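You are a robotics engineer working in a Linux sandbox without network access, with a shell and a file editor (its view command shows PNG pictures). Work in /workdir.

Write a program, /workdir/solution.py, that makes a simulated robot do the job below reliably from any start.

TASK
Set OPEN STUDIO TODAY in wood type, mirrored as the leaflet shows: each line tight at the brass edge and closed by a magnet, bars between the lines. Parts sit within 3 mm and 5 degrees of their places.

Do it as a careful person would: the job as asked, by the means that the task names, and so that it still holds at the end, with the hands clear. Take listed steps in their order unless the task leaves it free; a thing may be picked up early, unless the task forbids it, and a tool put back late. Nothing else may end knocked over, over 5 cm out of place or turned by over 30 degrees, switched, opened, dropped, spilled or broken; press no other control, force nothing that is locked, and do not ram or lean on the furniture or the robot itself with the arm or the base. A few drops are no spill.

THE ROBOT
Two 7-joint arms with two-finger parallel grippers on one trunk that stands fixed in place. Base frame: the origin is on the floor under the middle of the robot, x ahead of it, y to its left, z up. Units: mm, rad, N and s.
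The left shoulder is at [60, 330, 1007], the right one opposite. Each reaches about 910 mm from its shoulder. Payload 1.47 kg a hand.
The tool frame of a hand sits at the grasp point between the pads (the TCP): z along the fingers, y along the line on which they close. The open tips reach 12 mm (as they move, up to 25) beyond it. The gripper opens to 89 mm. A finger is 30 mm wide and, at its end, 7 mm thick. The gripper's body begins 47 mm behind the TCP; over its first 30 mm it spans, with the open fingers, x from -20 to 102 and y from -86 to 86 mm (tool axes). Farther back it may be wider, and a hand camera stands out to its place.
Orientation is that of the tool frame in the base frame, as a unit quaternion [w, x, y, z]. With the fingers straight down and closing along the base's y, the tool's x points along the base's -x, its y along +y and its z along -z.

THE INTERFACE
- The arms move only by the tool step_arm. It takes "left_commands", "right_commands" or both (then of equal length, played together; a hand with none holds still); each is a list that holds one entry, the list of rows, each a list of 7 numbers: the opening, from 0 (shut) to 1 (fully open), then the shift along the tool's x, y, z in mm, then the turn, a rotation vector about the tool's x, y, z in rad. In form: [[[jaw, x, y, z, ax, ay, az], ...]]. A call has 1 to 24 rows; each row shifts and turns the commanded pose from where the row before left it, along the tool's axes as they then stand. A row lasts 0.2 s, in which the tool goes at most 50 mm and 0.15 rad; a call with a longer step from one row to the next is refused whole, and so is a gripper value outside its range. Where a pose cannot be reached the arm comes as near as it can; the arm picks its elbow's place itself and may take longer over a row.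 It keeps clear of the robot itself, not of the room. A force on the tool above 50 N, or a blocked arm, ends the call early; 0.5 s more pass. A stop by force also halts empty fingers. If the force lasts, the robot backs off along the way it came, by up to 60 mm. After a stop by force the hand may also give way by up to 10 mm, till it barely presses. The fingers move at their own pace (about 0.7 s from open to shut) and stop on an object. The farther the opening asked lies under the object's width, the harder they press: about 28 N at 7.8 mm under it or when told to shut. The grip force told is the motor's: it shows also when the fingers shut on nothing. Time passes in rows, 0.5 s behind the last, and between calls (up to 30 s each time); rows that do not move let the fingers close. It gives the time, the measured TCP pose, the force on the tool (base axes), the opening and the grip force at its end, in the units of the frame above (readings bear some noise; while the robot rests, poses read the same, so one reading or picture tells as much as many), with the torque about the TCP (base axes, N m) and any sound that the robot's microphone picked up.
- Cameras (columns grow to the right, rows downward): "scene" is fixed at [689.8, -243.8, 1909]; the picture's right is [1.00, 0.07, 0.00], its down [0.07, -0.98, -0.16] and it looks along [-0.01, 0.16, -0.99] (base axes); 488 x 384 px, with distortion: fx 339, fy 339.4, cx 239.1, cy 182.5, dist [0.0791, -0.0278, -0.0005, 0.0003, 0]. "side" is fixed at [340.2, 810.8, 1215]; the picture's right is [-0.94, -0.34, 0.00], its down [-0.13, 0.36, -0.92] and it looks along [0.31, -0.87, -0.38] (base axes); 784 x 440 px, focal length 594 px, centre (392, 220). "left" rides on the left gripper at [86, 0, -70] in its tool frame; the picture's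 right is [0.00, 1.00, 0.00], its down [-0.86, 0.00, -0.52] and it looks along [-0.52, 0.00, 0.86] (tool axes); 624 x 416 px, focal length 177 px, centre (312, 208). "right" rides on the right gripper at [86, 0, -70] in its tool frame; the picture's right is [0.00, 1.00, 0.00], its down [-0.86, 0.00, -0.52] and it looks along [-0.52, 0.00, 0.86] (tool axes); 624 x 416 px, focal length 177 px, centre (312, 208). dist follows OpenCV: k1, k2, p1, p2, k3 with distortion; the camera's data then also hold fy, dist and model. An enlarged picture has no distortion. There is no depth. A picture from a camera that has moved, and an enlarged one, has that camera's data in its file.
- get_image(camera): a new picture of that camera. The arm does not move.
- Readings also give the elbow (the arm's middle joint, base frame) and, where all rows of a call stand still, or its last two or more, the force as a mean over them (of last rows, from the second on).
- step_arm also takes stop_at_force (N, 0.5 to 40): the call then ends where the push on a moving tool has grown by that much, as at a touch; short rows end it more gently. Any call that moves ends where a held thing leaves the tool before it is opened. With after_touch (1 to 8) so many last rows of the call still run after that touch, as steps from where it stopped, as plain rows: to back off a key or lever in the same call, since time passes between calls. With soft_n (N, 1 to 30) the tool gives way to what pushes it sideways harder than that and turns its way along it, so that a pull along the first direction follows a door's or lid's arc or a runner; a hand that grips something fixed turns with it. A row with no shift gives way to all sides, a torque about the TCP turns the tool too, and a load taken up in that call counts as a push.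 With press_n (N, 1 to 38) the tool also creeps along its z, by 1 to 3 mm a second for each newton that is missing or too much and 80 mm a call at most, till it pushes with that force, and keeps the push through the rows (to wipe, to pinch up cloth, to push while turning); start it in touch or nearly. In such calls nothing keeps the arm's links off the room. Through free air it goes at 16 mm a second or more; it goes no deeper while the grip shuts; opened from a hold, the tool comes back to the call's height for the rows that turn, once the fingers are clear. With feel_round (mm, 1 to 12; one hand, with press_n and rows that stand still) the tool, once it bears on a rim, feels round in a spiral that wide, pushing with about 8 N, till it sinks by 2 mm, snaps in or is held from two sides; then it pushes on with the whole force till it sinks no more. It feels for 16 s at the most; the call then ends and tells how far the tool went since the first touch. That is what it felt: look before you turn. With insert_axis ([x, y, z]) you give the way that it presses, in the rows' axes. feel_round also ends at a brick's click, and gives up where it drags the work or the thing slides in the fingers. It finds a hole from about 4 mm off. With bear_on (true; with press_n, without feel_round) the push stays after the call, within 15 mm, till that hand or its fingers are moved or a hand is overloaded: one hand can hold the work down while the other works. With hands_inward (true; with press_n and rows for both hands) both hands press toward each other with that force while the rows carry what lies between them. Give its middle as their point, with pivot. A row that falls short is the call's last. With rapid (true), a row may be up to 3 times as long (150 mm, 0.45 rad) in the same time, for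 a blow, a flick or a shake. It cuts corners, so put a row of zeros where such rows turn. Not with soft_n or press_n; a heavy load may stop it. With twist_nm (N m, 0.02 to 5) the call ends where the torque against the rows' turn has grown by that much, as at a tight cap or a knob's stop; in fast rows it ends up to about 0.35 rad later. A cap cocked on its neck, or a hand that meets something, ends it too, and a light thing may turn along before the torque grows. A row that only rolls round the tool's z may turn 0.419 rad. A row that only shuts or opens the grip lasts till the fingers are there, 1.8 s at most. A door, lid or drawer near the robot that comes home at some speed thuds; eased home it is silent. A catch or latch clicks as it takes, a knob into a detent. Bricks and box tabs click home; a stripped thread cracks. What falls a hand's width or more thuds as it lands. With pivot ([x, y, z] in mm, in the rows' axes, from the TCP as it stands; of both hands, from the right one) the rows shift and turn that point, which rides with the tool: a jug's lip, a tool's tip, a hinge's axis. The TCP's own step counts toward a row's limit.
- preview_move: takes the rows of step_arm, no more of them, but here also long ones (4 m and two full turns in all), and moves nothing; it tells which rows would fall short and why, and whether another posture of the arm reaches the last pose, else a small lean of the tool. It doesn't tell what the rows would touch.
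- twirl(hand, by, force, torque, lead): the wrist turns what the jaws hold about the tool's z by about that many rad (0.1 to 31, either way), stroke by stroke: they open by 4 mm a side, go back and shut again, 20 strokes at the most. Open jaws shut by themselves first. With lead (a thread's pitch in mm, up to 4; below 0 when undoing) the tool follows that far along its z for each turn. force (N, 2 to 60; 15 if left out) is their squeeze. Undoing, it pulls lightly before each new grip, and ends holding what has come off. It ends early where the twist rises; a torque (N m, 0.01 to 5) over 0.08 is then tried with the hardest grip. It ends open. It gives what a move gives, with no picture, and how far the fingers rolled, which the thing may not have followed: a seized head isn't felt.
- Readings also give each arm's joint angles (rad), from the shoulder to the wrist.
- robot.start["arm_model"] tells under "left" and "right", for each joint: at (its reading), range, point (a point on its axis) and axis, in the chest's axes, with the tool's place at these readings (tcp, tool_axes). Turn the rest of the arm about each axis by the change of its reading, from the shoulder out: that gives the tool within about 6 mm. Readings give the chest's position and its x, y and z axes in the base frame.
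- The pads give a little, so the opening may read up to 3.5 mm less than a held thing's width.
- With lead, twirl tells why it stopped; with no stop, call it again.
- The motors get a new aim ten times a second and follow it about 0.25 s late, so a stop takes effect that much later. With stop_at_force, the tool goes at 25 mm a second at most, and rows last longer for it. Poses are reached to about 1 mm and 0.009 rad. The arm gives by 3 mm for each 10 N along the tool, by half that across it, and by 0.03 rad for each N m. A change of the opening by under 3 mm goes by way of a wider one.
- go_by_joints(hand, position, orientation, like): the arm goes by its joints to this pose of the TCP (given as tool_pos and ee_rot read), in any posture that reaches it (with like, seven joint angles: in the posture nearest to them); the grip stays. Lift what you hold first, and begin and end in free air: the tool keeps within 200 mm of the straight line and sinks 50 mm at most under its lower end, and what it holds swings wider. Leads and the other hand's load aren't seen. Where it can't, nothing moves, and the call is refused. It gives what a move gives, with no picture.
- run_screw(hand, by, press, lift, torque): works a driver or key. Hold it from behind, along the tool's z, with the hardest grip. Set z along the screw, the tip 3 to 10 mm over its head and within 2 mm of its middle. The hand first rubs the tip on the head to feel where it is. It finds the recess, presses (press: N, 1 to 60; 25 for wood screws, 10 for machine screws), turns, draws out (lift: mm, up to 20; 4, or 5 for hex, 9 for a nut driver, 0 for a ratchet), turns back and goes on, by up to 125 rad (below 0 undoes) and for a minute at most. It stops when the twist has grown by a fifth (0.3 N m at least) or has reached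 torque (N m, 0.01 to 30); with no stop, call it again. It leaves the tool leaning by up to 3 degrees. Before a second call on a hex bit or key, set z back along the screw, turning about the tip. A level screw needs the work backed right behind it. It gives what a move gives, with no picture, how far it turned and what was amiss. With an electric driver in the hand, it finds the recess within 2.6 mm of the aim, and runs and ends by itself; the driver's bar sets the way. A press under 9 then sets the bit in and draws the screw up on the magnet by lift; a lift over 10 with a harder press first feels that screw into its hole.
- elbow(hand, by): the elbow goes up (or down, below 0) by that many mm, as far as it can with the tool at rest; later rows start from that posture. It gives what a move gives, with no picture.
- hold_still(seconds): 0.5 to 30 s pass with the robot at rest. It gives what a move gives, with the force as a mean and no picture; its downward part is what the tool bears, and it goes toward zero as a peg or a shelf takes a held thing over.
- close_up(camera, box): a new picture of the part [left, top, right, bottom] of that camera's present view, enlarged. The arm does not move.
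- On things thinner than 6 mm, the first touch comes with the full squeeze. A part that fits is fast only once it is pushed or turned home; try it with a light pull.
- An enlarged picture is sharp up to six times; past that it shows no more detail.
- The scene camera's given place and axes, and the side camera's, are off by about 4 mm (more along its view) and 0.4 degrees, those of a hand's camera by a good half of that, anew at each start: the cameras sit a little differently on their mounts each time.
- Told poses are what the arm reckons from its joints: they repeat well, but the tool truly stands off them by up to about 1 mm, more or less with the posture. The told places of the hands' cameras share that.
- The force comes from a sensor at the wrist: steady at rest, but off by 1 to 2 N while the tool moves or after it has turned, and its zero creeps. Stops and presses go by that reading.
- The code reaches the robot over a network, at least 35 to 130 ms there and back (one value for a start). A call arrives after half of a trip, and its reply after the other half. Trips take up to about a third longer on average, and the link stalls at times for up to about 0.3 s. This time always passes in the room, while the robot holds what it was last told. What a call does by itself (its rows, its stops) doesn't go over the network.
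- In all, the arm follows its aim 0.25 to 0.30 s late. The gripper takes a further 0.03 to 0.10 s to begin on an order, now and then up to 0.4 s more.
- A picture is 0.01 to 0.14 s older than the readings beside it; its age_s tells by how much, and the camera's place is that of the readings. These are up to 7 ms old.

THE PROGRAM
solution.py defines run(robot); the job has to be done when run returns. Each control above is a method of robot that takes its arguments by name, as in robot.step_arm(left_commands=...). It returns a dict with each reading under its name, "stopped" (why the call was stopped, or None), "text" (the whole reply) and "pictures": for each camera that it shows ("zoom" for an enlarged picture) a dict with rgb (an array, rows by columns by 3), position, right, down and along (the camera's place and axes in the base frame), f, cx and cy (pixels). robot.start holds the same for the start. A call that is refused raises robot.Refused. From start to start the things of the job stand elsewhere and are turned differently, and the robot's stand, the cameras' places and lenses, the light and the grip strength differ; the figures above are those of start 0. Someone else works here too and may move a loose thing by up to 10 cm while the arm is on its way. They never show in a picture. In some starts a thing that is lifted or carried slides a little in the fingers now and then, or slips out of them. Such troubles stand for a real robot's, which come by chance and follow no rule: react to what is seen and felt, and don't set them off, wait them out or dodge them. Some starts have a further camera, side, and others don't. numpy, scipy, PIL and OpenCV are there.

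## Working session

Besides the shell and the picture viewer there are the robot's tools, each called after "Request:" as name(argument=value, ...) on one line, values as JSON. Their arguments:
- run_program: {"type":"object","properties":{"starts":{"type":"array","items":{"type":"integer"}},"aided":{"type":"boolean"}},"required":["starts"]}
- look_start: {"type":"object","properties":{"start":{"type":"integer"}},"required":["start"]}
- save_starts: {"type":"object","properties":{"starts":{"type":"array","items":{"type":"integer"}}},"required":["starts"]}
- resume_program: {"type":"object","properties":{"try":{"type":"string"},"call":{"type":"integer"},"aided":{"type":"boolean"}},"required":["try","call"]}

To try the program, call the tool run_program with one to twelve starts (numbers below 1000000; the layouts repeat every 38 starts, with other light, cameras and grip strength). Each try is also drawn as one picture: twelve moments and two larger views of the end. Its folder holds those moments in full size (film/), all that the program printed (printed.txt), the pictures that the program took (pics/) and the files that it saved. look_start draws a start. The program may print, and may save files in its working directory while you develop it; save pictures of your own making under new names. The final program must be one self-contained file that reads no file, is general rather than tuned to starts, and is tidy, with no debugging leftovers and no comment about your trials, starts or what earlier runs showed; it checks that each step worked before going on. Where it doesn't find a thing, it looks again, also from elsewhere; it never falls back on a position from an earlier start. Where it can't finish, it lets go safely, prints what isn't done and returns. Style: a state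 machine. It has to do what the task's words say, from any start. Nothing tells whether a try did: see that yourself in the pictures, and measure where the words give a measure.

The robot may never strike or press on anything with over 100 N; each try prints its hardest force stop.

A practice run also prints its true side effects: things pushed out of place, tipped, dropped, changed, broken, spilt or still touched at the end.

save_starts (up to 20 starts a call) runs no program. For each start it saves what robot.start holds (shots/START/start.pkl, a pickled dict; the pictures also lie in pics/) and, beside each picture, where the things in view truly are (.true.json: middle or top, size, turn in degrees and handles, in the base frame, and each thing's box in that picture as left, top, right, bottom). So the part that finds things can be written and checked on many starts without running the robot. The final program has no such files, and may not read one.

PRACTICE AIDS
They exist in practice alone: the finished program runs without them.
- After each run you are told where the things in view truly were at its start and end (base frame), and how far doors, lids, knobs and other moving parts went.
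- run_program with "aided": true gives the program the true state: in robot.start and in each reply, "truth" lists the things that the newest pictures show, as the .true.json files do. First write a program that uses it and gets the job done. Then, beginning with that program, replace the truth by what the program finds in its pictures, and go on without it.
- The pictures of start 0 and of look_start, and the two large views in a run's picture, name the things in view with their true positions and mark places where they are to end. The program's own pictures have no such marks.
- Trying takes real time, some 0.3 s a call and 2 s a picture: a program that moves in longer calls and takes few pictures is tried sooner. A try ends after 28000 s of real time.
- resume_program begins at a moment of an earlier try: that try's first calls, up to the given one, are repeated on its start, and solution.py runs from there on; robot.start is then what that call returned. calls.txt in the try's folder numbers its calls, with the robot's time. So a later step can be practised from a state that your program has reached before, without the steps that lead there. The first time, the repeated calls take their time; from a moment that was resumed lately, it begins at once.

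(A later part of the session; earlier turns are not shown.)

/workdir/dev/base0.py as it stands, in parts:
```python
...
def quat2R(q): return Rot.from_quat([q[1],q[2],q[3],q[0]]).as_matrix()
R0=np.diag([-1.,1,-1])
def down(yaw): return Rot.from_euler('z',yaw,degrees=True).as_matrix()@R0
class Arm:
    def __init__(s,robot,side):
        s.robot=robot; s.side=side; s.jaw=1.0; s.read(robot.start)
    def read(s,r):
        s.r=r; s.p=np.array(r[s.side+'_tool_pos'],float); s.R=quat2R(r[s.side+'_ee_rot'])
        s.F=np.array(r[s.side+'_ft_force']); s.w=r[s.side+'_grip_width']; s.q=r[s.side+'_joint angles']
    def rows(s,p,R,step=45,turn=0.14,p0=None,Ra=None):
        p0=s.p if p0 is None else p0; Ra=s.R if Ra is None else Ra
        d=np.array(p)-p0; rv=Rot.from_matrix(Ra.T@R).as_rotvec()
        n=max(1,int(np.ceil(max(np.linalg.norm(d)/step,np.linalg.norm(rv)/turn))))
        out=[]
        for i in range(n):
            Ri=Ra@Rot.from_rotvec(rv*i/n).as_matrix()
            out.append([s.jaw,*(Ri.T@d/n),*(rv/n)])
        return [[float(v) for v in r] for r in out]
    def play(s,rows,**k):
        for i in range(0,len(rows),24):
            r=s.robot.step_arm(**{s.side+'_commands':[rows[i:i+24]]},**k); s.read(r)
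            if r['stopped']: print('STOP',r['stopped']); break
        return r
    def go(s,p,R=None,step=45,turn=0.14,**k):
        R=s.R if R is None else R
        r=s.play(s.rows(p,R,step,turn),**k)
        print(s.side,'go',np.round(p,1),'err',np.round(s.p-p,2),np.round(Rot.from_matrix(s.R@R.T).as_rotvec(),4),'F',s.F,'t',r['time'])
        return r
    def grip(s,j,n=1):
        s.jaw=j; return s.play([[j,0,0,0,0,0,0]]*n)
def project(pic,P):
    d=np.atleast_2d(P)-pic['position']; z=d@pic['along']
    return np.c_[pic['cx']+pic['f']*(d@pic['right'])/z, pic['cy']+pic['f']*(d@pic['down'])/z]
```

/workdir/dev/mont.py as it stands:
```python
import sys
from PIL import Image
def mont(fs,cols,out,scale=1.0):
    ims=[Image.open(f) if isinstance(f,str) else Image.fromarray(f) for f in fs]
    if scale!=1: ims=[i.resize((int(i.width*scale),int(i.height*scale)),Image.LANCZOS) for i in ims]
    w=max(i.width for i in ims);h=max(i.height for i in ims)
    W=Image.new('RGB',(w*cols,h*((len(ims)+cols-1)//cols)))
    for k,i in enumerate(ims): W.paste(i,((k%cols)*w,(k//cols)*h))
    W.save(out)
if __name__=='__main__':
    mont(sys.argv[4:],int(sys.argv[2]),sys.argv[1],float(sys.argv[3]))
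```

```bash
cd /workdir; cut -c1-420 runs/006_start11/printed.txt | head -40; cat runs/006_start11/calls.txt | tr '\n' ';'
```

```text
right go [ 617. -105.  900.] err [ 0.2  0.  -0.3] [-0.002  0.002 -0.002] F [ 0.  -0.2  0.1] t 2.1
   hold [ 617.1 -104.7  900.2] [0.0, 0.0, 1.0, -0.001] 3.1
   hold [ 617.1 -104.7  900.1] [0.0, 0.0, 1.0, -0.001] 4.2
   hold [ 617.1 -104.7  900.1] [0.0, 0.0, 1.0, -0.001] 5.3
   hold [ 617.1 -104.7  900.1] [0.0, 0.0, 1.0, -0.001] 6.4
right go [ 627.1 -104.7  900.1] err [-0.3 -0.2 -0.6] [-0.     0.002 -0.   ] F [-0.4  0.  -0.2] t 7.3
   hold [ 626.8 -105.   899.6] [0.0, 0.001, 1.0, -0.001] 8.4
   hold [ 626.8 -105.   899.6] [-0.001, 0.001, 1.0, -0.001] 9.6
[ 626.8 -105.   899.6]
every row is in reach {'stopped': None, 'every row is in reach': '', 'truth': [{'name': 'spacing bar', 'centre': [577.0, -252.0, 764.0], 'size': [199.0, 18.0, 12.0], 'yaw': 0.0, 'tilt': 0, 'foot_top_z': [758.0, 770.0]}, {'name': 'spacing bar', 'centre': [577.0, 42.0, 764.0], 'size': [199.0, 18.0, 12.0], 'yaw': 0.0, 'tilt': 0, 'foot_top_z': [758.0, 770.0]}, {'name': 'letter o block', 'centre': [636.0, 278.0, 762.0], '
every row is in reach {'stopped': None, 'every row is in reach': '', 'truth': [{'name': 'spacing bar', 'centre': [577.0, -252.0, 764.0], 'size': [199.0, 18.0, 12.0], 'yaw': 0.0, 'tilt': 0, 'foot_top_z': [758.0, 770.0]}, {'name': 'spacing bar', 'centre': [577.0, 42.0, 764.0], 'size': [199.0, 18.0, 12.0], 'yaw': 0.0, 'tilt': 0, 'foot_top_z': [758.0, 770.0]}, {'name': 'letter o block', 'centre': [636.0, 278.0, 762.0], '
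every row is in reach {'stopped': None, 'every row is in reach': '', 'truth': [{'name': 'spacing bar', 'centre': [577.0, -252.0, 764.0], 'size': [199.0, 18.0, 12.0], 'yaw': 0.0, 'tilt': 0, 'foot_top_z': [758.0, 770.0]}, {'name': 'spacing bar', 'centre': [577.0, 42.0, 764.0], 'size': [199.0, 18.0, 12.0], 'yaw': 0.0, 'tilt': 0, 'foot_top_z': [758.0, 770.0]}, {'name': 'letter o block', 'centre': [636.0, 278.0, 762.0], '
right hand would fall short: row 1 (row 1: joint 7 at its end (1 is at the shoulder); short by 1.0 mm and 0.646 rad; another posture of the arm reaches the last pose) {'stopped': None, 'right hand would fall short': 'row 1 (row 1: joint 7 at its end (1 is at the shoulder); short by 1.0 mm and 0.646 rad; another posture of the arm reaches the last pose)', 'truth': [{'name': 'spacing bar', 'centre': [577.0, -252.0, 764
right go [ 637. -105.  914.] err [0.4 0.3 0.1] [-0.002  0.002  0.   ] F [-0.2  0.3 -0.1] t 11.6
   hold [ 637.2 -105.2  914.2] [0.0, 0.001, 1.0, -0.001] 12.6
   hold [ 637.2 -105.2  914.1] [0.0, 0.001, 1.0, -0.001] 13.7
right go [ 577. -165.  914.] err [-0.1  0.4  0.7] [ 0.0071 -0.0042  0.0028] F [-0.3  0.  -0.2] t 17.4
   hold [ 577.  -164.7  914.6] [-0.001, 0.706, 0.708, 0.003] 18.4
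   hold [ 577.  -164.8  914.6] [-0.001, 0.706, 0.708, 0.003] 19.5
Traceback (most recent call last):
  File "solution.py", line 63, in run
    for d in ([-50,-90,0],[50,-90,0],[-50,90,0],[50,90,0]): zoom(A,c+d,45)
                                                            ~~~~^^^^^^^^^^
  File "solution.py", line 51, in zoom
    z=robot.close_up(camera=cam,box=[int(u[0]-1.5*h),int(u[1]-h),int(u[0]+1.5*h),int(u[1]+h)])
Refused: -27 is not a number from 0 to 416
1 2.1 s step_arm;2 3.1 s hold_still;3 4.2 s hold_still;4 5.3 s hold_still;5 6.4 s hold_still;6 7.3 s step_arm;7 8.4 s hold_still;8 9.6 s hold_still;9 10.4 s step_arm;10 10.5 s preview_move;11 10.6 s preview_move;12 10.6 s preview_move;13 10.7 s preview_move;14 11.6 s step_arm;15 12.6 s hold_still;16 13.7 s hold_still;17 13.8 s close_up;18 13.9 s close_up;19 14.0 s close_up;20 14.1 s close_up;21 14.2 s close_up;22 17.4 s step_arm;23 18.4 s hold_still;24 19.5 s hold_still;25 19.6 s close_up;26 19.7 s close_up;27 19.8 s close_up;
```

```bash
cd /workdir; cat >> dev/base0.py <<'E'
OUT=[]
def zoom(robot,arm,P,h,cam=None,tag=None):
    cam=cam or arm.side
    if cam in('left','right'):
        pic=dict(position=arm.p+arm.R@[86,0,-70],right=arm.R@[0,1,0],down=arm.R@[-.856,0,-.5166],along=arm.R@[-.5166,0,.856],f=177.3,cx=312,cy=208); W,H=624,416
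    else: pic=robot.start['pictures'][cam]; H,W=pic['rgb'].shape[:2]
    u=project(pic,P)[0]; hw=h*W/H
    x=np.clip(u[0],hw,W-hw); y=np.clip(u[1],h,H-h)
    z=robot.close_up(camera=cam,box=[int(x-hw),int(y-h),int(x+hw),int(y+h)])
    OUT.append(dict(pic=z['pictures']['zoom'],p=arm.p,R=arm.R,w=arm.w,q=arm.q,side=arm.side,cam=cam,tag=tag,P=P,truth=z.get('truth')))
def settle(robot,arm):
    r=robot.hold_still(seconds=0.5); arm.read(r)
E
cat dev/base0.py > solution.py; cat >> solution.py <<'E'
def run(robot):
    T=robot.start['truth']
    bars=[t for t in T if 'bar' in t['name']]
    c=np.mean([b['centre'] for b in bars],0)
    A=Arm(robot,'right'); L=Arm(robot,'left')
    for yaw in (0,-90,-180):
        R=down(yaw)
        A.go(c+[0,0,170]-R@[40,0,0],R); settle(robot,A)
        zoom(robot,A,c,100)
        for d in ([-50,-90,0],[50,-90,0],[-50,90,0],[50,90,0]): zoom(robot,A,c+d,40)
    A.go(c+[0,0,60],down(-90)); settle(robot,A)
    rng=np.random.default_rng(0)
    cmd=A.p.copy()
    for i in range(12):
        d=rng.uniform(-3,3,3); p0=A.p.copy(); cmd+=d
        A.play([[1,*map(float,A.R.T@d),0,0,0]]); p1=A.p.copy(); settle(robot,A)
        print('walk step err',np.round(A.p-p0-d,2),'cum',np.round(A.p-cmd,2),'settle',np.round(A.p-p1,2))
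    for j in (1,0.75,0.5,0.25,0.0):
        A.grip(j,5); settle(robot,A); print('w',A.w)
        A.go(np.r_[c[:2],795],down(-90)); 
        r=A.go(np.r_[c[:2],765],step=2,stop_at_force=4); print(j,A.w,A.p,A.F)
        settle(robot,A); print(A.p,A.F)
        A.go(np.r_[c[:2],800])
    # gripper seen from the side camera
    A.go(np.r_[c[:2],850],down(-90))
    for j in (1,0.45,0):
        A.grip(j,5); settle(robot,A)
        zoom(robot,A,A.p+[0,0,30],45,'side'); zoom(robot,A,A.p,90)
    pickle.dump(OUT,open('out.pkl','wb'))
E
```

```text
(no output)
```

Request:
run_program(starts=[11], aided=true)

```text
start 11: the program ran to its end; ended at 93 s after 90 calls; force stops 0; side effects: none; picture: runs/007_start11/film.png
truly, at the start (base frame, mm): spacing bar middle [577.0, -252.0, 764.0], turned 0.0 degrees; spacing bar middle [577.0, 42.0, 764.0], turned 0.0 degrees; letter o block middle [636.0, 278.0, 762.0], turned 178.0 degrees; letter p block middle [490.0, -508.0, 762.0], turned -110.0 degrees; letter e block middle [552.0, 293.0, 762.0], turned 114.0 degrees; letter n block middle [570.0, -362.0, 770.0], turned 107.0 degrees; red block magnet middle [649.0, 216.0, 769.0], turned -90.0 degrees; letter s block middle [587.0, -502.0, 762.0], turned 88.0 degrees; letter t block middle [649.0, 98.0, 770.0], turned -90.0 degrees; letter u block middle [497.0, -297.0, 770.0], turned -31.0 degrees; letter d block middle [503.0, 159.0, 770.0], turned -95.0 degrees; letter i block middle [688.0, -493.0, 762.0], turned 120.0 degrees; letter o block middle [492.0, 282.0, 762.0], turned 99.0 degrees; red block magnet middle [667.0, -437.0, 769.0], turned 110.0 degrees; letter t block middle [554.0, 229.0, 770.0], turned -7.0 degrees; letter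 o block middle [640.0, -346.0, 770.0], turned 131.0 degrees
truly, at the end (base frame, mm): spacing bar middle [577.0, -252.0, 764.0], turned 0.0 degrees; spacing bar middle [577.0, 42.0, 764.0], turned 0.0 degrees; letter o block middle [636.0, 278.0, 762.0], turned 178.0 degrees; letter p block middle [490.0, -508.0, 762.0], turned -110.0 degrees; letter e block middle [552.0, 293.0, 762.0], turned 114.0 degrees; letter n block middle [570.0, -362.0, 770.0], turned 107.0 degrees; red block magnet middle [649.0, 216.0, 769.0], turned -90.0 degrees; letter s block middle [587.0, -502.0, 762.0], turned 88.0 degrees; letter t block middle [649.0, 98.0, 770.0], turned -90.0 degrees; letter u block middle [497.0, -297.0, 770.0], turned -31.0 degrees; letter d block middle [503.0, 159.0, 770.0], turned -95.0 degrees; letter i block middle [688.0, -493.0, 762.0], turned 120.0 degrees; letter o block middle [492.0, 282.0, 762.0], turned 99.0 degrees; red block magnet middle [667.0, -437.0, 769.0], turned 110.0 degrees; letter t block middle [554.0, 229.0, 770.0], turned -7.0 degrees; letter o block middle [640.0, -346.0, 770.0], turned 131.0 degrees
 577. -105.  765.] err [ 0.6 -0.3  9.1] [0. 0. 0.] F [-0.1  0.   0.3] t 47.9
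1 88.8 [ 577.6 -105.3  774.1] [-0.1  0.   0.3]
[ 577.7 -105.2  774.1] [-0.3 -0.1  0.3]
right go [ 577. -105.  800.] err [-0.8 -0.5 -0.1] [0. 0. 0.] F [-0.3  0.  -0.2] t 49.8
w 66.8
right go [ 577. -105.  795.] err [ 0.   0.  -0.5] [ 0.  0. -0.] F [-0.1  0.  -0.3] t 53.6
STOP stopped in row 9 (right hand): the force on the tool changed by as much as was asked; the commanded pose now lies on the row's line, as far along as the tool got
right go [ 577. -105.  765.] err [ 0.6  0.8 16.1] [0. 0. 0.] F [-0.1  0.   0.6] t 56.0
0.75 66.8 [ 577.6 -104.2  781.1] [-0.1  0.   0.6]
[ 577.6 -104.3  781.1] [-0.1 -0.1  0.7]
right go [ 577. -105.  800.] err [-0.2 -0.1 -0.4] [0.0028 0.     0.    ] F [0.1 0.2 0.1] t 57.9
w 44.0
right go [ 577. -105.  795.] err [ 0.1 -0.3  0.1] [ 0.  0. -0.] F [0.  0.2 0.1] t 61.9
STOP stopped in row 8 (right hand): the force on the tool changed by as much as was asked; the commanded pose now lies on the row's line, as far along as the tool got
right go [ 577. -105.  765.] err [ 0.3 -0.2 20.4] [0. 0. 0.] F [ 0.2 -0.1  0.4] t 64.1
0.5 44.0 [ 577.3 -105.2  785.4] [ 0.2 -0.1  0.4]
[ 577.4 -105.2  785.4] [ 0.  -0.1  0.3]
right go [ 577. -105.  800.] err [-0.8 -0.4 -0.2] [0.0028 0.     0.    ] F [ 0.  -0.4 -0.1] t 66.0
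w 22.0
right go [ 577. -105.  795.] err [ 0.1  0.9 -0.4] [ 0.0028  0.     -0.    ] F [ 0.  -0.2 -0.1] t 69.7
STOP stopped in row 6 (right hand): the force on the tool changed by as much as was asked; the commanded pose now lies on the row's line, as far along as the tool got
right go [ 577. -105.  765.] err [ 0.2 -0.3 21.7] [-0.0028  0.      0.    ] F [0.  0.3 0.4] t 71.6
0.25 22.0 [ 577.2 -105.3  786.7] [0.  0.3 0.4]
[ 577.2 -105.3  786.8] [-0.1 -0.1  0.4]
right go [ 577. -105.  800.] err [-0.6 -0.2  0. ] [0. 0. 0.] F [-0.1  0.3  0. ] t 73.7
w 0.0
right go [ 577. -105.  795.] err [ 0.7 -0.1  0.5] [-0.0014 -0.0014 -0.    ] F [-0.1 -0.2  0.2] t 77.5
STOP stopped in row 7 (right hand): the force on the tool changed by as much as was asked; the commanded pose now lies on the row's line, as far along as the tool got
right go [ 577. -105.  765.] err [ 0.7 -0.1 21.1] [0. 0. 0.] F [0.3 0.2 0.1] t 79.5
0.0 0.0 [ 577.7 -105.1  786.1] [0.3 0.2 0.1]
[ 577.7 -105.1  786.1] [0.2 0.2 0.2]
right go [ 577. -105.  800.] err [-0.4 -0.2  0. ] [0. 0. 0.] F [0.1 0.1 0. ] t 81.4
right go [ 577. -105.  850.] err [-0.4 -0.1  0.2] [-0.0014 -0.0014 -0.    ] F [ 0.   0.1 -0.4] t 82.4
```

```bash
cd /workdir; grep -E "walk|go" runs/007_start11/printed.txt | head -18; python3 - <<'E'
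import pickle,sys
sys.path.insert(0,'dev')
from mont import mont
O=pickle.load(open('runs/007_start11/out.pkl','rb'))
print(len(O))
mont([o['pic']['rgb'] for o in O[15:]],2,'pics/a.png',0.9)
E
```

```text
right go [ 617. -105.  934.] err [-0.1 -0.4  1.8] [-0.002  0.    -0.002] F [-0.1  0.1 -0.1] t 2.4
right go [ 577. -145.  934.] err [ 0.4  0.3 -1.7] [ 0.0014 -0.0042  0.0014] F [-0.2 -0.1 -0.1] t 7.8
right go [ 537. -105.  934.] err [-0.4 -0.8 -0.5] [ 0.002  0.004 -0.008] F [-0.4 -0.3 -0.6] t 12.3
right go [ 577. -105.  824.] err [0.5 0.8 0.3] [-0.0028  0.0028 -0.    ] F [-0.6  0.1 -0.2] t 16.9
walk step err [-0.42  0.38 -0.35] cum [-0.42  0.38 -0.35] settle [ 0.1 -0.1  0.4]
walk step err [ 0.2  -0.48 -0.18] cum [-0.22 -0.1  -0.52] settle [0.  0.5 0.2]
walk step err [ 0.36  0.32 -0.16] cum [ 0.14  0.22 -0.68] settle [0.  0.1 0. ]
walk step err [-0.61  0.   -0.12] cum [-0.47  0.23 -0.8 ] settle [0.1 0.1 0.4]
walk step err [ 0.16  0.1  -0.08] cum [-0.32  0.33 -0.88] settle [-0.1  0.2 -0.1]
walk step err [-0.05  0.02 -0.05] cum [-0.37  0.35 -0.93] settle [0.1 0.  0.1]
walk step err [0.2  0.06 0.53] cum [-0.17  0.41 -0.4 ] settle [-0.1 -0.2 -0.1]
walk step err [-0.35  0.08 -0.08] cum [-0.51  0.49 -0.48] settle [ 0.1  0.1 -0.2]
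walk step err [0.61 0.1  0.22] cum [ 0.09  0.59 -0.26] settle [-0.1  0.  -0.4]
walk step err [-0.49 -0.51 -0.4 ] cum [-0.39  0.07 -0.67] settle [0.1 0.2 0.4]
walk step err [-0.03  0.27 -0.01] cum [-0.42  0.34 -0.68] settle [-0.1  0.1  0.1]
walk step err [-0.33  0.15  0.24] cum [-0.75  0.49 -0.44] settle [-0.2  0.   0.1]
right go [ 577. -105.  795.] err [ 0.5 -0.5 -0.1] [ 0.  0. -0.] F [-0.2 -0.1 -0.4] t 44.6
STOP stopped in row 14 (right hand): the force on the tool changed by as much as was asked; the commanded pose now lies on the row's line, as far along as the tool got
21
```

View /workdir/pics/a.png

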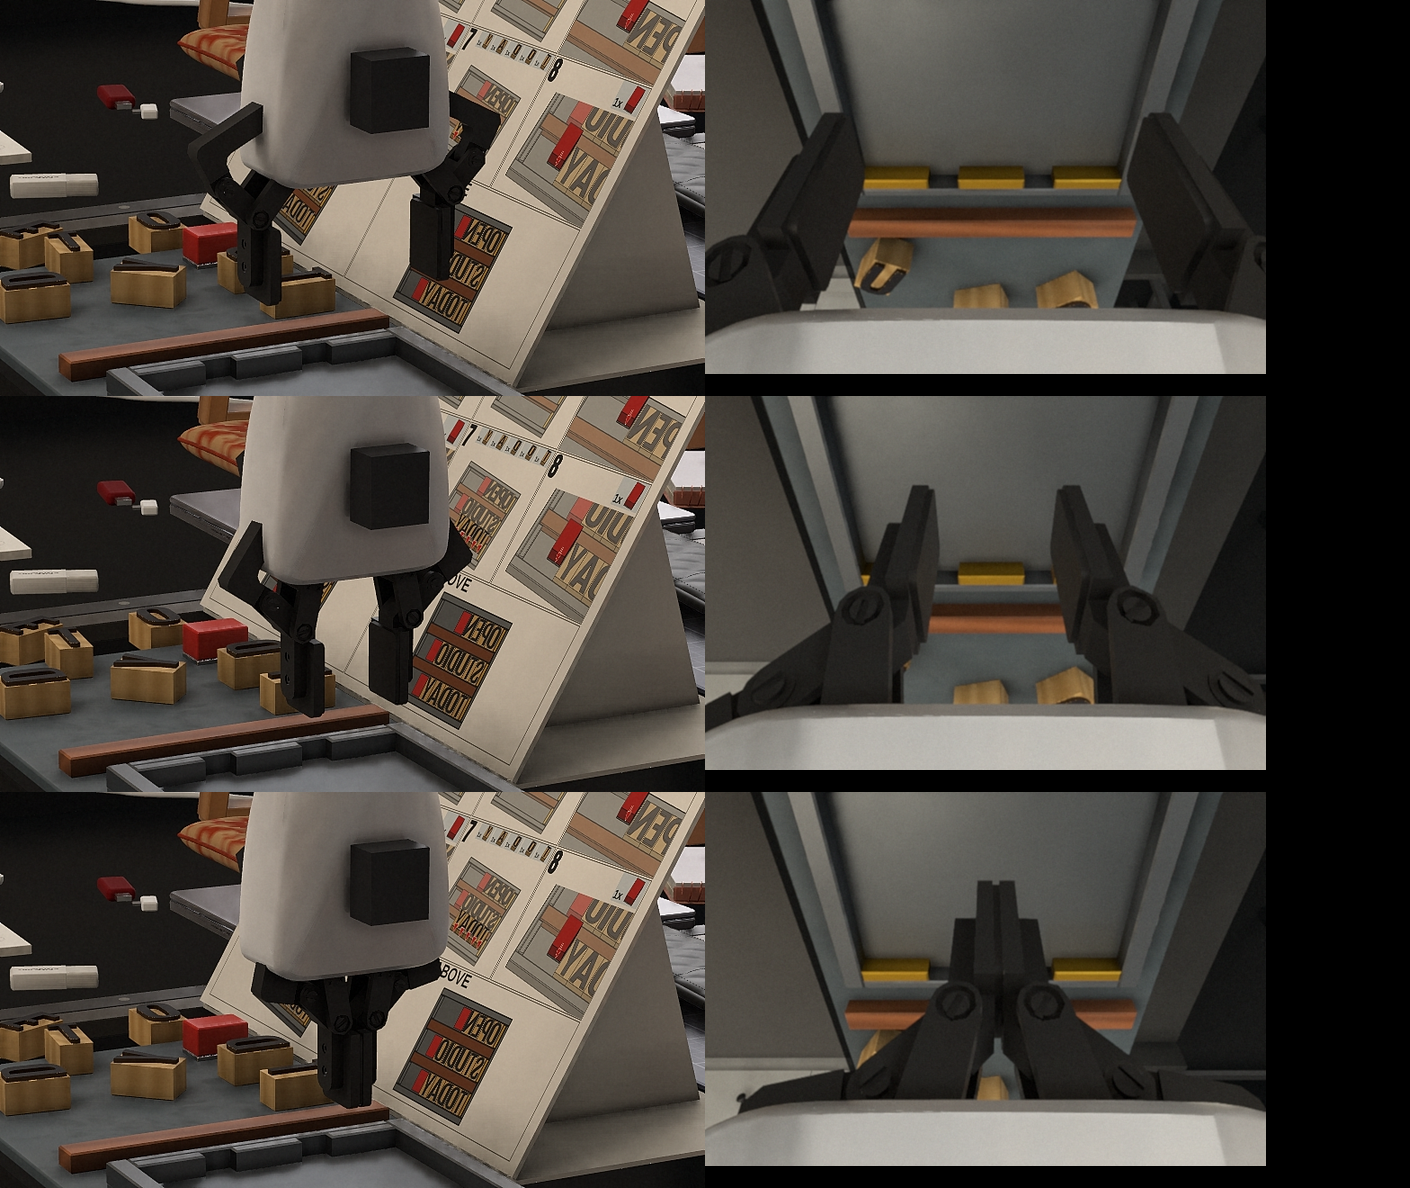

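```bash
cd /workdir; cat > dev/ortho.py <<'E'
import numpy as np, cv2
def proj(pic,P):
    d=P-pic['position']; z=d@pic['along']
    return np.stack([pic['cx']+pic['f']*(d@pic['right'])/z, pic['cy']+pic['f']*(d@pic['down'])/z],-1)
def ortho(pic,c,z,hx,hy,res):
    # rows: +x up, cols: +y left
    xs=c[0]+hx-res*np.arange(int(2*hx/res)); ys=c[1]+hy-res*np.arange(int(2*hy/res))
    P=np.stack(np.broadcast_arrays(xs[:,None],ys[None,:],z),-1)
    u=proj(pic,P).astype(np.float32)-0.5
    return cv2.remap(pic['rgb'],u[...,0],u[...,1],cv2.INTER_CUBIC)
E
python3 - <<'E'
import pickle,sys,numpy as np,cv2
sys.path.insert(0,'dev')
from mont import mont
from ortho import *
O=pickle.load(open('runs/007_start11/out.pkl','rb'))
c=np.array([577,-105.])
ims=[]
for k in (1,2,3,4):
  for v in (0,5,10):
    o=O[v+k]; P=o['P']; res=0.15
    cc=np.array([P[0],P[1]+np.sign(P[1]-c[1])*8])
    im=ortho(o['pic'],cc,772.,48,24,res)
    im=np.clip((im/255.)**0.7*300,0,255).astype(np.uint8).copy()
    for x in np.arange(-100,101,10):
        r=int((cc[0]+48-(c[0]+x))/res)
        if 0<=r<im.shape[0]: cv2.line(im,(0,r),(10,r),(0,255,0),1); cv2.putText(im,str(x),(12,r+4),0,0.35,(0,255,0))
    for y in np.arange(-130,131,10):
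        r=int((cc[1]+24-(c[1]+y))/res)
        if 0<=r<im.shape[1]: cv2.line(im,(r,0),(r,10),(0,255,0),1); cv2.putText(im,str(y),(r-10,22),0,0.35,(0,255,0))
    ims.append(im)
mont([ims[i] for i in (3,4,5,9,10,11,0,1,2,6,7,8)],6,'pics/a.png')
E
```

```text
(no output)
```

View /workdir/pics/a.png

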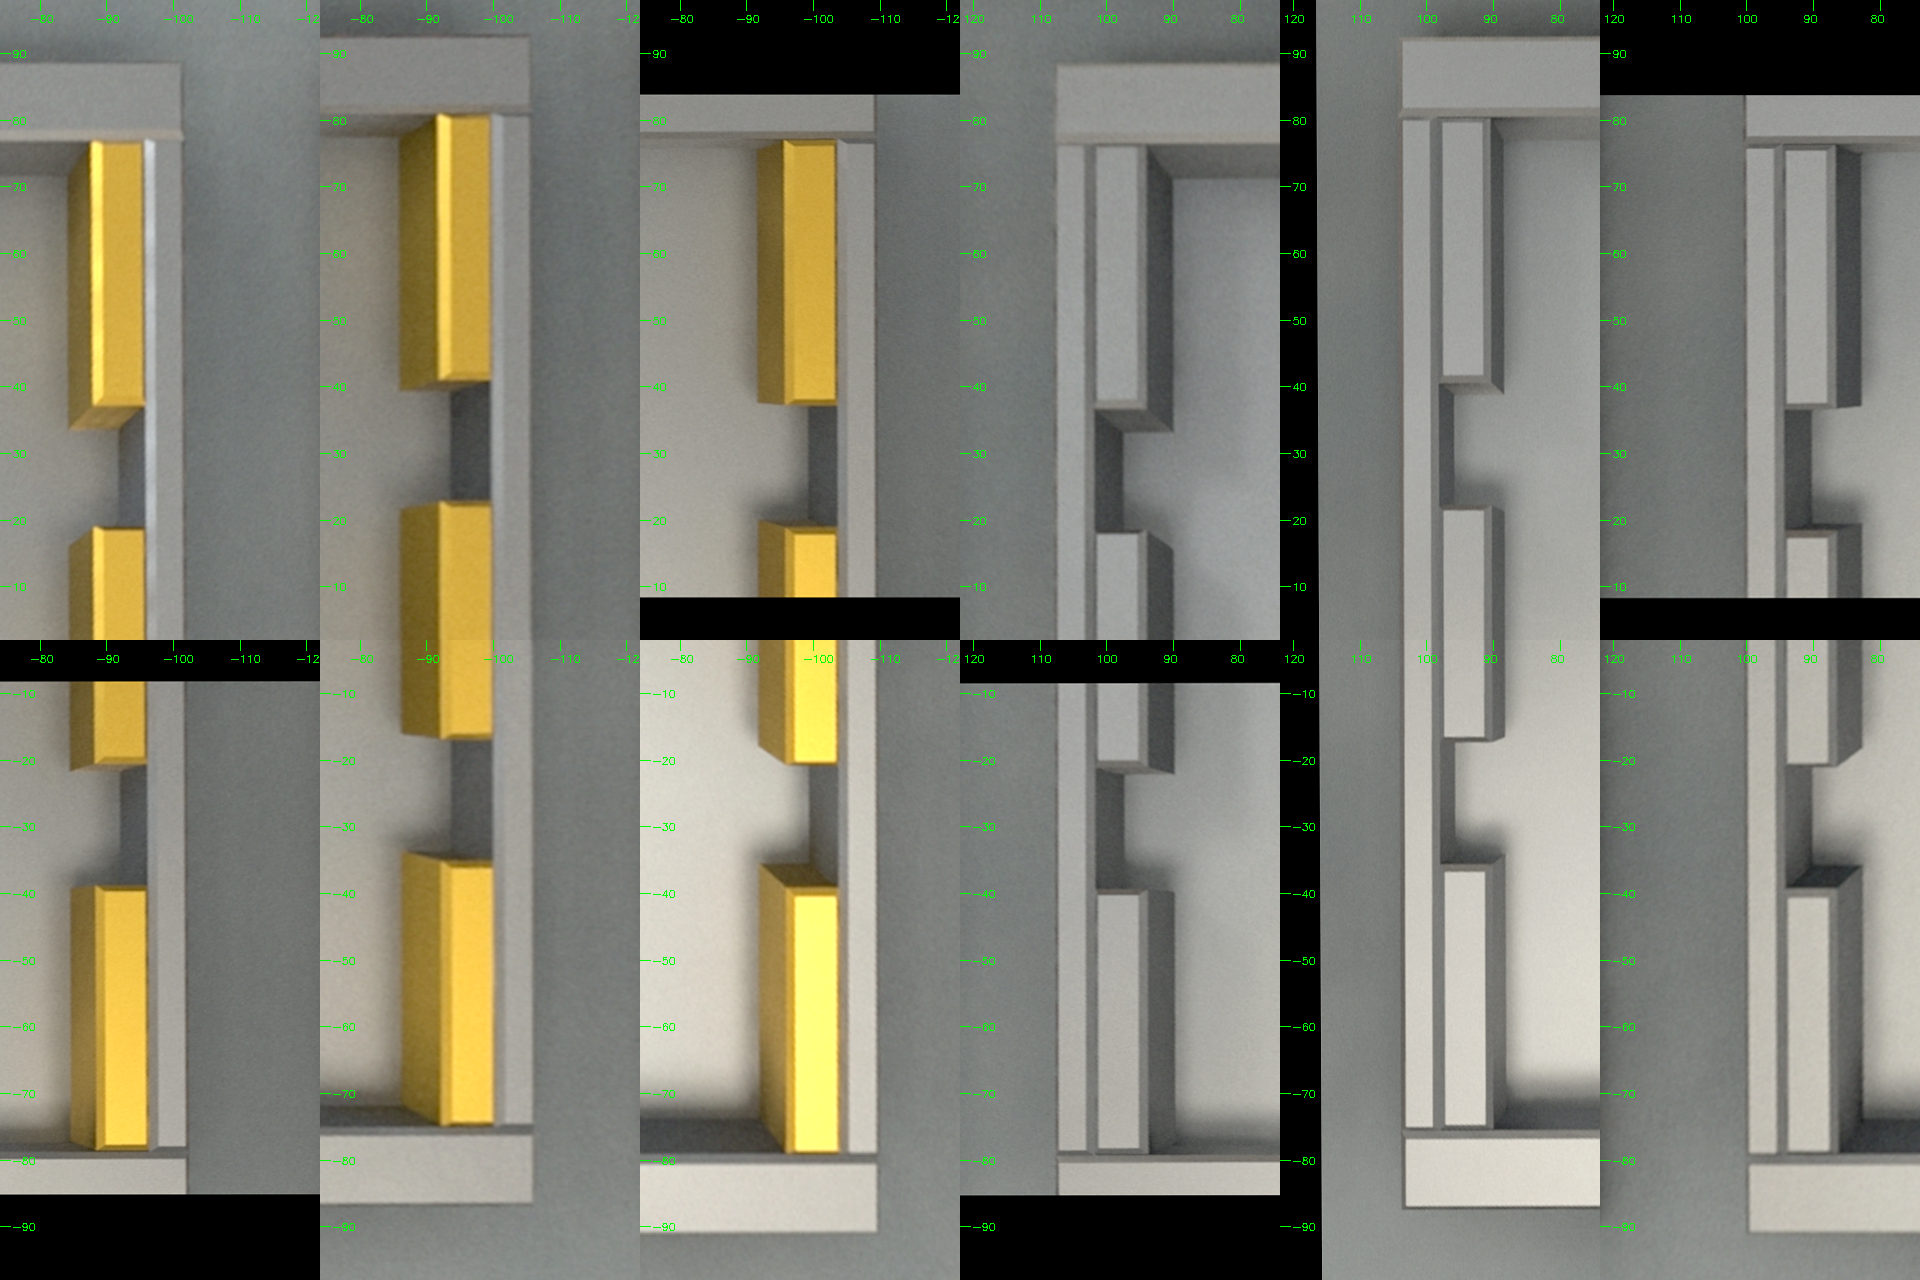

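```bash
cd /workdir; python3 - <<'E'
s=open('dev/base0.py').read()
s=s.replace("s.jaw=1.0; s.read(robot.start)","s.jaw=1.0; s.read(robot.start); s.cp=s.p.copy(); s.cR=R0.copy()")
s=s.replace("p0=s.p if p0 is None else p0; Ra=s.R if Ra is None else Ra","p0=s.cp if p0 is None else p0; Ra=s.cR if Ra is None else Ra")
s=s.replace("""        R=s.R if R is None else R
        r=s.play(s.rows(p,R,step,turn),**k)
        print(s.side,'go',np.round(p,1),'err',np.round(s.p-p,2),np.round(Rot.from_matrix(s.R@R.T).as_rotvec(),4),'F',s.F,'t',r['time'])""",
"""        R=s.cR if R is None else R; p=np.array(p,float)
        r=s.play(s.rows(p,R,step,turn),**k)
        if r['stopped']:
            d=p-s.cp; s.cp=s.cp+d*((s.p-s.cp)@d)/(d@d)
        else: s.cp=p; s.cR=R
        if VERB or np.linalg.norm(s.p-p)>3: print(s.side,'go',np.round(p,1),'err',np.round(s.p-p,2),np.round(Rot.from_matrix(s.R@R.T).as_rotvec(),4),'F',s.F,'t',r['time'])""")
s=s.replace("R0=np.diag","VERB=False\nR0=np.diag")
s+='''
def lean(yaw,t): return down(yaw)@Rot.from_euler('y',t,degrees=True).as_matrix()
'''
open('dev/base0.py','w').write(s)
E
cat dev/base0.py > solution.py; cat >> solution.py <<'E'
def run(robot):
    T=robot.start['truth']
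    bars=[t for t in T if 'bar' in t['name']]
    c=np.mean([b['centre'] for b in bars],0)
    A=Arm(robot,'right'); L=Arm(robot,'left')
    for x in (740,760,770,780,790):
        pv=robot.preview_move(right_commands=[A.rows([x,-330,790],down(0),100,3)]); print(x,pv['text'])
    L.go([400,400,1000])
    for arm in (A,L):
        for yaw in ((0,-90,-180) if arm is A else (0,90,180,-90)[:1]):
            R=down(yaw)
            arm.go(c+[0,0,120]-R@[30,0,0],R); settle(robot,arm)
            for d in ([-60,-95,0],[0,-95,0],[60,-95,0],[-60,95,0],[0,95,0],[60,95,0]): zoom(robot,arm,c+d,40,tag='chase')
            zoom(robot,arm,c,160,tag='chase')
        arm.go(c+[0,0,120],down(0))
        for j in (1,0.45,0):
            arm.grip(j,5); settle(robot,arm)
            zoom(robot,arm,arm.p+[0,0,-10],60,tag='finger')
        arm.grip(1,5)
        sg=-1 if arm is A else 1
        for dy in (170,260,350,430):
            for dx in ((-60,40,140) if arm is A else (-60,40)):
                cam=c+[dx,sg*dy,190]
                arm.go(cam-down(0)@[86,0,-70],down(0)); settle(robot,arm)
                zoom(robot,arm,cam+[0,0,-180],70,tag='grid')
        for t in T:
            if (t['centre'][1]<c[1])==(arm is A):
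                cam=np.array(t['centre'])+[0,0,140]
                if np.hypot(cam[0]+86-60,cam[1]-sg*330)>700: continue
                arm.go(cam-down(0)@[86,0,-70],down(0)); settle(robot,arm)
                zoom(robot,arm,np.array(t['centre']),45,tag=t)
        arm.go([400,sg*400,1000])
    pickle.dump(OUT,open('out.pkl','wb'))
E
```

```text
(no output)
```

Request:
run_program(starts=[8], aided=true)

```text
start 8: the program ran to its end; ended at 164 s after 171 calls; force stops 0; side effects: none; picture: runs/008_start8/film.png
truly, at the start (base frame, mm): spacing bar middle [527.0, -252.0, 764.0], turned 0.0 degrees; spacing bar middle [527.0, 42.0, 764.0], turned 0.0 degrees; letter o block middle [458.0, 186.0, 770.0], turned -93.0 degrees; letter p block middle [600.0, -319.0, 770.0], turned 39.0 degrees; letter e block middle [484.0, 147.0, 770.0], turned -87.0 degrees; letter n block middle [549.0, -531.0, 762.0], turned -128.0 degrees; red block magnet middle [525.0, 331.0, 761.0], turned 62.0 degrees; letter s block middle [668.0, -314.0, 762.0], turned 34.0 degrees; letter t block middle [599.0, 98.0, 770.0], turned -90.0 degrees; letter u block middle [615.0, -384.0, 770.0], turned -137.0 degrees; letter d block middle [464.0, 317.0, 762.0], turned 37.0 degrees; letter i block middle [695.0, -122.0, 762.0], turned -120.0 degrees; letter o block middle [600.0, 213.0, 770.0], turned -32.0 degrees; red block magnet middle [585.0, -438.0, 769.0], turned 99.0 degrees; letter t block middle [542.0, 128.0, 770.0], turned -160.0 degrees; letter o block middle [475.0, -364.0, 770.0], turned 8.0 degrees
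truly, at the end (base frame, mm): spacing bar middle [527.0, -252.0, 764.0], turned 0.0 degrees; spacing bar middle [527.0, 42.0, 764.0], turned 0.0 degrees; letter o block middle [458.0, 186.0, 770.0], turned -93.0 degrees; letter p block middle [600.0, -319.0, 770.0], turned 39.0 degrees; letter e block middle [484.0, 147.0, 770.0], turned -87.0 degrees; letter n block middle [549.0, -531.0, 762.0], turned -128.0 degrees; red block magnet middle [525.0, 331.0, 761.0], turned 62.0 degrees; letter s block middle [668.0, -314.0, 762.0], turned 34.0 degrees; letter t block middle [599.0, 98.0, 770.0], turned -90.0 degrees; letter u block middle [615.0, -384.0, 770.0], turned -137.0 degrees; letter d block middle [464.0, 317.0, 762.0], turned 37.0 degrees; letter i block middle [695.0, -122.0, 762.0], turned -120.0 degrees; letter o block middle [600.0, 213.0, 770.0], turned -32.0 degrees; red block magnet middle [585.0, -438.0, 769.0], turned 99.0 degrees; letter t block middle [542.0, 128.0, 770.0], turned -160.0 degrees; letter o block middle [475.0, -364.0, 770.0], turned 8.0 degrees
740 every row is in reach
760 every row is in reach
770 every row is in reach
780 every row is in reach
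790 right hand would fall short: row 5 (row 5: joint 1, 7 at its end (1 is at the shoulder); short by 8.0 mm and 0.0 rad; no clear posture reaches the last pose from here; it does with the tool turned by [0.0, -0.262, 0.0] rad about the base axes)
right go [ 753. -535.  884.] err [-30.7   1.4   0.3] [ 0.    -0.002  0.002] F [ 0.   0.2 -0.3] t 68.3
right go [ 613. -252.  834.] err [-30.5  -0.2   0.1] [ 0.002 -0.002  0.   ] F [-0.2  0.3 -0.1] t 72.6
right go [ 686. -319.  840.] err [-30.2   0.9   0.1] [0.002 0.    0.002] F [-0.4  0.5  0.3] t 75.1
right go [ 635. -531.  832.] err [-30.4   2.    0.1] [ 0.    -0.002  0.   ] F [-0.3  0.4  0.3] t 78.8
right go [ 754. -314.  832.] err [-29.7   0.1   0.6] [-0.002  0.    -0.004] F [ 0.4 -0.3  0.1] t 81.8
right go [ 701. -384.  840.] err [-30.3   1.3   0.6] [ 0.002 -0.004 -0.002] F [ 0.1  0.2 -0.2] t 84.3
right go [ 671. -438.  839.] err [-30.4   1.6   0.2] [ 0.002 -0.004  0.   ] F [-0.6  0.2  0.1] t 86.7
right go [ 561. -364.  840.] err [-30.2   1.3   0. ] [ 0.    -0.002  0.   ] F [-0.5  0.5  0.3] t 90.0
right go [ 400. -400. 1000.] err [-30.9   1.9   0.1] [ 0.    -0.006  0.   ] F [-0.1  0.7  0.2] t 93.1
```

```bash
cd /workdir; cat > dev/ba_chase.py <<'E'
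import pickle,sys,numpy as np,cv2
from scipy.spatial.transform import Rotation as Rot
from scipy.optimize import least_squares
from scipy.ndimage import map_coordinates, gaussian_filter
sys.path.insert(0,'dev')
from mont import mont
O=[o for o in pickle.load(open('runs/008_start8/out.pkl','rb')) if o['tag']=='chase' and o['side']=='right' and o['pic']['f']>400]
G=dict(xi=79.,xo=91.,yi=92.,yn=100.,yo=106.,zt=772.,zf=762.,zb=758.,ch=1.5,ce=.8,cw=1.5,t0=20.2,t1=38.8,zw=772.,cx=527.,cy=-105.,yaw=0.,tx=0,ty=0,tz=0,rx=0,ry=0,rz=0)
def boxes(g):
    B=[]
    for s in(1,-1):
        B.append([sorted([s*g['xi'],s*g['xo']]),[-g['yo'],g['yo']],[g['zb'],g['zw']-1.2]])
        B.append([[-g['xi'],g['xi']],sorted([s*g['yn'],s*g['yo']]),[g['zb'],g['zw']-1.2]])
        for a,b in ((-g['xi'],-g['t1']),(-g['t0'],g['t0']),(g['t1'],g['xi'])):
            B.append([[a,b],sorted([s*g['yi'],s*g['yn']]),[g['zb'],g['zt']-1.2]])
    return np.array(B)
def segs(g):
    S=[]; zt,zw,zf=g['zt'],g['zw'],g['zf']
    for s in(1,-1):
        S+=[[(s*g['xo'],-104,zw),(s*g['xo'],104,zw)],[(s*(g['xi']+g['cw']),-104,zw),(s*(g['xi']+g['cw']),104,zw)],[(s*g['xi'],-88,zw-g['cw']),(s*g['xi'],88,zw-g['cw'])],[(s*g['xi'],-88,zf),(s*g['xi'],88,zf)]]
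        S+=[[(-88,s*g['yo'],zw),(88,s*g['yo'],zw)],[(-77,s*(g['yn']+g['cw']),zw),(77,s*(g['yn']+g['cw']),zw)]]
        for k in(1,-1): S+=[[(k*22,s*g['yn'],zf),(k*37,s*g['yn'],zf)],[(k*22,s*g['yn'],zw-g['cw']),(k*37,s*g['yn'],zw-g['cw'])]]
        for a,b in ((-g['xi'],-g['t1']),(-g['t0'],g['t0']),(g['t1'],g['xi'])):
            S+=[[(a+2,s*g['yi'],zf),(b-2,s*g['yi'],zf)],[(a+2,s*g['yi'],zt-g['ch']),(b-2,s*g['yi'],zt-g['ch'])],[(a+2,s*(g['yi']+g['ch']),zt),(b-2,s*(g['yi']+g['ch']),zt)],[(a+2,s*g['yn'],zt),(b-2,s*g['yn'],zt)]]
        for e,d in((g['t0'],-1),(-g['t0'],1),(g['t1'],1),(-g['t1'],-1)):
            S+=[[(e+d*g['ce'],s*94,zt),(e+d*g['ce'],s*99,zt)],[(e,s*93,zf),(e,s*99,zf)],[(e,s*g['yi'],zf+1),(e,s*g['yi'],zt-2)]]
    return np.array(S,float)
S0=segs(G); N=[max(4,min(30,int(np.linalg.norm(s[1]-s[0])/1.5))) for s in S0]
idx=np.concatenate([[i]*n for i,n in enumerate(N)]); tt=np.concatenate([np.linspace(0,1,n) for n in N])
def pts(g):
    S=segs(g); P=S[idx,0]+(S[idx,1]-S[idx,0])*tt[:,None]; T=S[idx,1]-S[idx,0]
    return P,T/np.linalg.norm(T,axis=1)[:,None]
def cam(o,g,d=np.zeros(3)):
    p=o['pic']; Rc=np.array([p['right'],p['down'],p['along']]).T
    Rc=o['R']@Rot.from_rotvec([g['rx'],g['ry'],g['rz']]).as_matrix()@o['R'].T@Rc
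    C=p['position']+o['R']@[g['tx'],g['ty'],g['tz']]+d
    Rw=Rot.from_euler('z',g['yaw']).as_matrix()
    return Rw.T@(C-[g['cx'],g['cy'],0]),Rw.T@Rc
def proj(o,C,R,P):
    q=(P-C)@R; p=o['pic']; return q[:,:2]/q[:,2:]*p['f']+[p['cx']-.5,p['cy']-.5]
def visible(C,P,B):
    d=C-P; P=P+d/np.linalg.norm(d,axis=1)[:,None]*0.5; d[np.abs(d)<1e-9]=1e-9
    t=(B[None]-P[:,None,:,None])/d[:,None,:,None]
    lo=t.min(-1).max(-1); hi=t.max(-1).min(-1)
    return ~((lo<hi)&(hi>0)).any(1)
for o in O: o['im']=gaussian_filter(np.log(o['pic']['rgb'].astype(float)+10),(.8,.8,0))
def solve(free,Lmm,iters,yellow=False):
    for it in range(iters):
        P,T=pts(G); M=[]
        for o in O:
            C,R=cam(o,G); u=proj(o,C,R,P); t=proj(o,C,R,P+.1*T)-u; t/=np.linalg.norm(t,axis=1)[:,None]; n=t[:,::-1]*[1,-1]
            ok=visible(C,P,boxes(G))&(u[:,0]>15)&(u[:,0]<609)&(u[:,1]>15)&(u[:,1]<400)
            L=max(2,Lmm*o['pic']['f']/170); s=np.arange(-L,L+.01,.25)
            q=u[:,None]+s[None,:,None]*n[:,None]
            pr=np.stack([map_coordinates(o['im'][...,c],[q[...,1],q[...,0]],order=1,mode='nearest') for c in range(3)],-1)
            gr=np.linalg.norm(pr[:,2:]-pr[:,:-2],axis=-1)
            if yellow:
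                y=pr[...,0]-pr[...,2]; gr=np.abs(y[:,2:]-y[:,:-2]); ok&=(P[:,1]<0)&(P[:,1]>-100.5)&((np.abs(P[:,2]-G['zf'])<.1)|(np.abs(P[:,1]+G['yn'])<.01)&(P[:,2]>G['zt']-.1))
            k=gr.argmax(1); ok&=(gr.max(1)>.02)&(k>0)&(k<gr.shape[1]-1)
            M.append((ok,u+s[1:-1][k][:,None]*n,n))
        def res(x):
            g=dict(G); g.update(zip(free,x)); P,_=pts(g); r=[]
            for o,(ok,m,n) in zip(O,M):
                C,R=cam(o,g); r.append(((proj(o,C,R,P[ok])-m[ok])*n[ok]).sum(1))
            return np.concatenate(r)
        f=least_squares(res,[G[k] for k in free],loss='cauchy',f_scale=max(.5,Lmm),x_scale='jac'); G.update(zip(free,f.x))
    print(Lmm,len(f.fun),np.median(np.abs(f.fun)).round(2),{k:round(float(G[k]),4 if k[0]=='r' or k=='yaw' else 2) for k in free})
pose=['cx','cy','yaw','tx','ty','tz']; rot=['rx','ry','rz']; geo=['xi','xo','yi','yn','yo','zt','zw','t0','t1']
solve(['cx','cy','tx','ty'],6,3,True); solve(pose,2,3,True); solve(pose+rot,1,3); solve(pose+rot+geo,.8,4); solve(pose+rot+geo+['ch','cw','ce'],.5,5)
ims=[]
for o in O[:18:3]:
    im=o['pic']['rgb'].copy(); C,R=cam(o,G); P,_=pts(G); P=P[visible(C,P,boxes(G))]
    for u in proj(o,C,R,P): cv2.circle(im,(int(u[0]*16),int(u[1]*16)),12,(255,0,0),-1,cv2.LINE_AA,4)
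    ims.append(im)
mont(ims,3,'pics/a.png'); pickle.dump(G,open('dev/G8.pkl','wb'))
E
python3 dev/ba_chase.py
```

```text
6 705 1.46 {'cx': 528.21, 'cy': -107.31, 'tx': -0.2, 'ty': 3.05}
2 692 0.41 {'cx': 528.62, 'cy': -104.04, 'yaw': -0.0016, 'tx': -1.89, 'ty': 2.82, 'tz': 5.93}
1 2736 1.88 {'cx': 529.12, 'cy': -104.84, 'yaw': -0.2891, 'tx': -6.07, 'ty': 18.03, 'tz': 4.82, 'rx': 0.0008, 'ry': 0.0038, 'rz': 0.287}
0.8 2980 0.53 {'cx': 528.17, 'cy': -105.14, 'yaw': 0.7725, 'tx': 2.56, 'ty': -51.8, 'tz': -82.36, 'rx': -0.001, 'ry': 0.0041, 'rz': -0.7738, 'xi': 114.0, 'xo': 129.73, 'yi': 133.51, 'yn': 144.24, 'yo': 151.77, 'zt': 778.96, 'zw': 780.18, 't0': 28.93, 't1': 55.74}
0.5 2591 0.27 {'cx': 528.13, 'cy': -105.2, 'yaw': 0.8043, 'tx': -40.87, 'ty': -14.13, 'tz': 122.18, 'rx': -0.0005, 'ry': 0.0034, 'rz': -0.8054, 'xi': 29.35, 'xo': 33.34, 'yi': 34.36, 'yn': 37.01, 'yo': 38.97, 'zt': 766.4, 'zw': 766.84, 't0': 7.47, 't1': 14.38, 'ch': 0.39, 'cw': 0.44, 'ce': 0.8}
```

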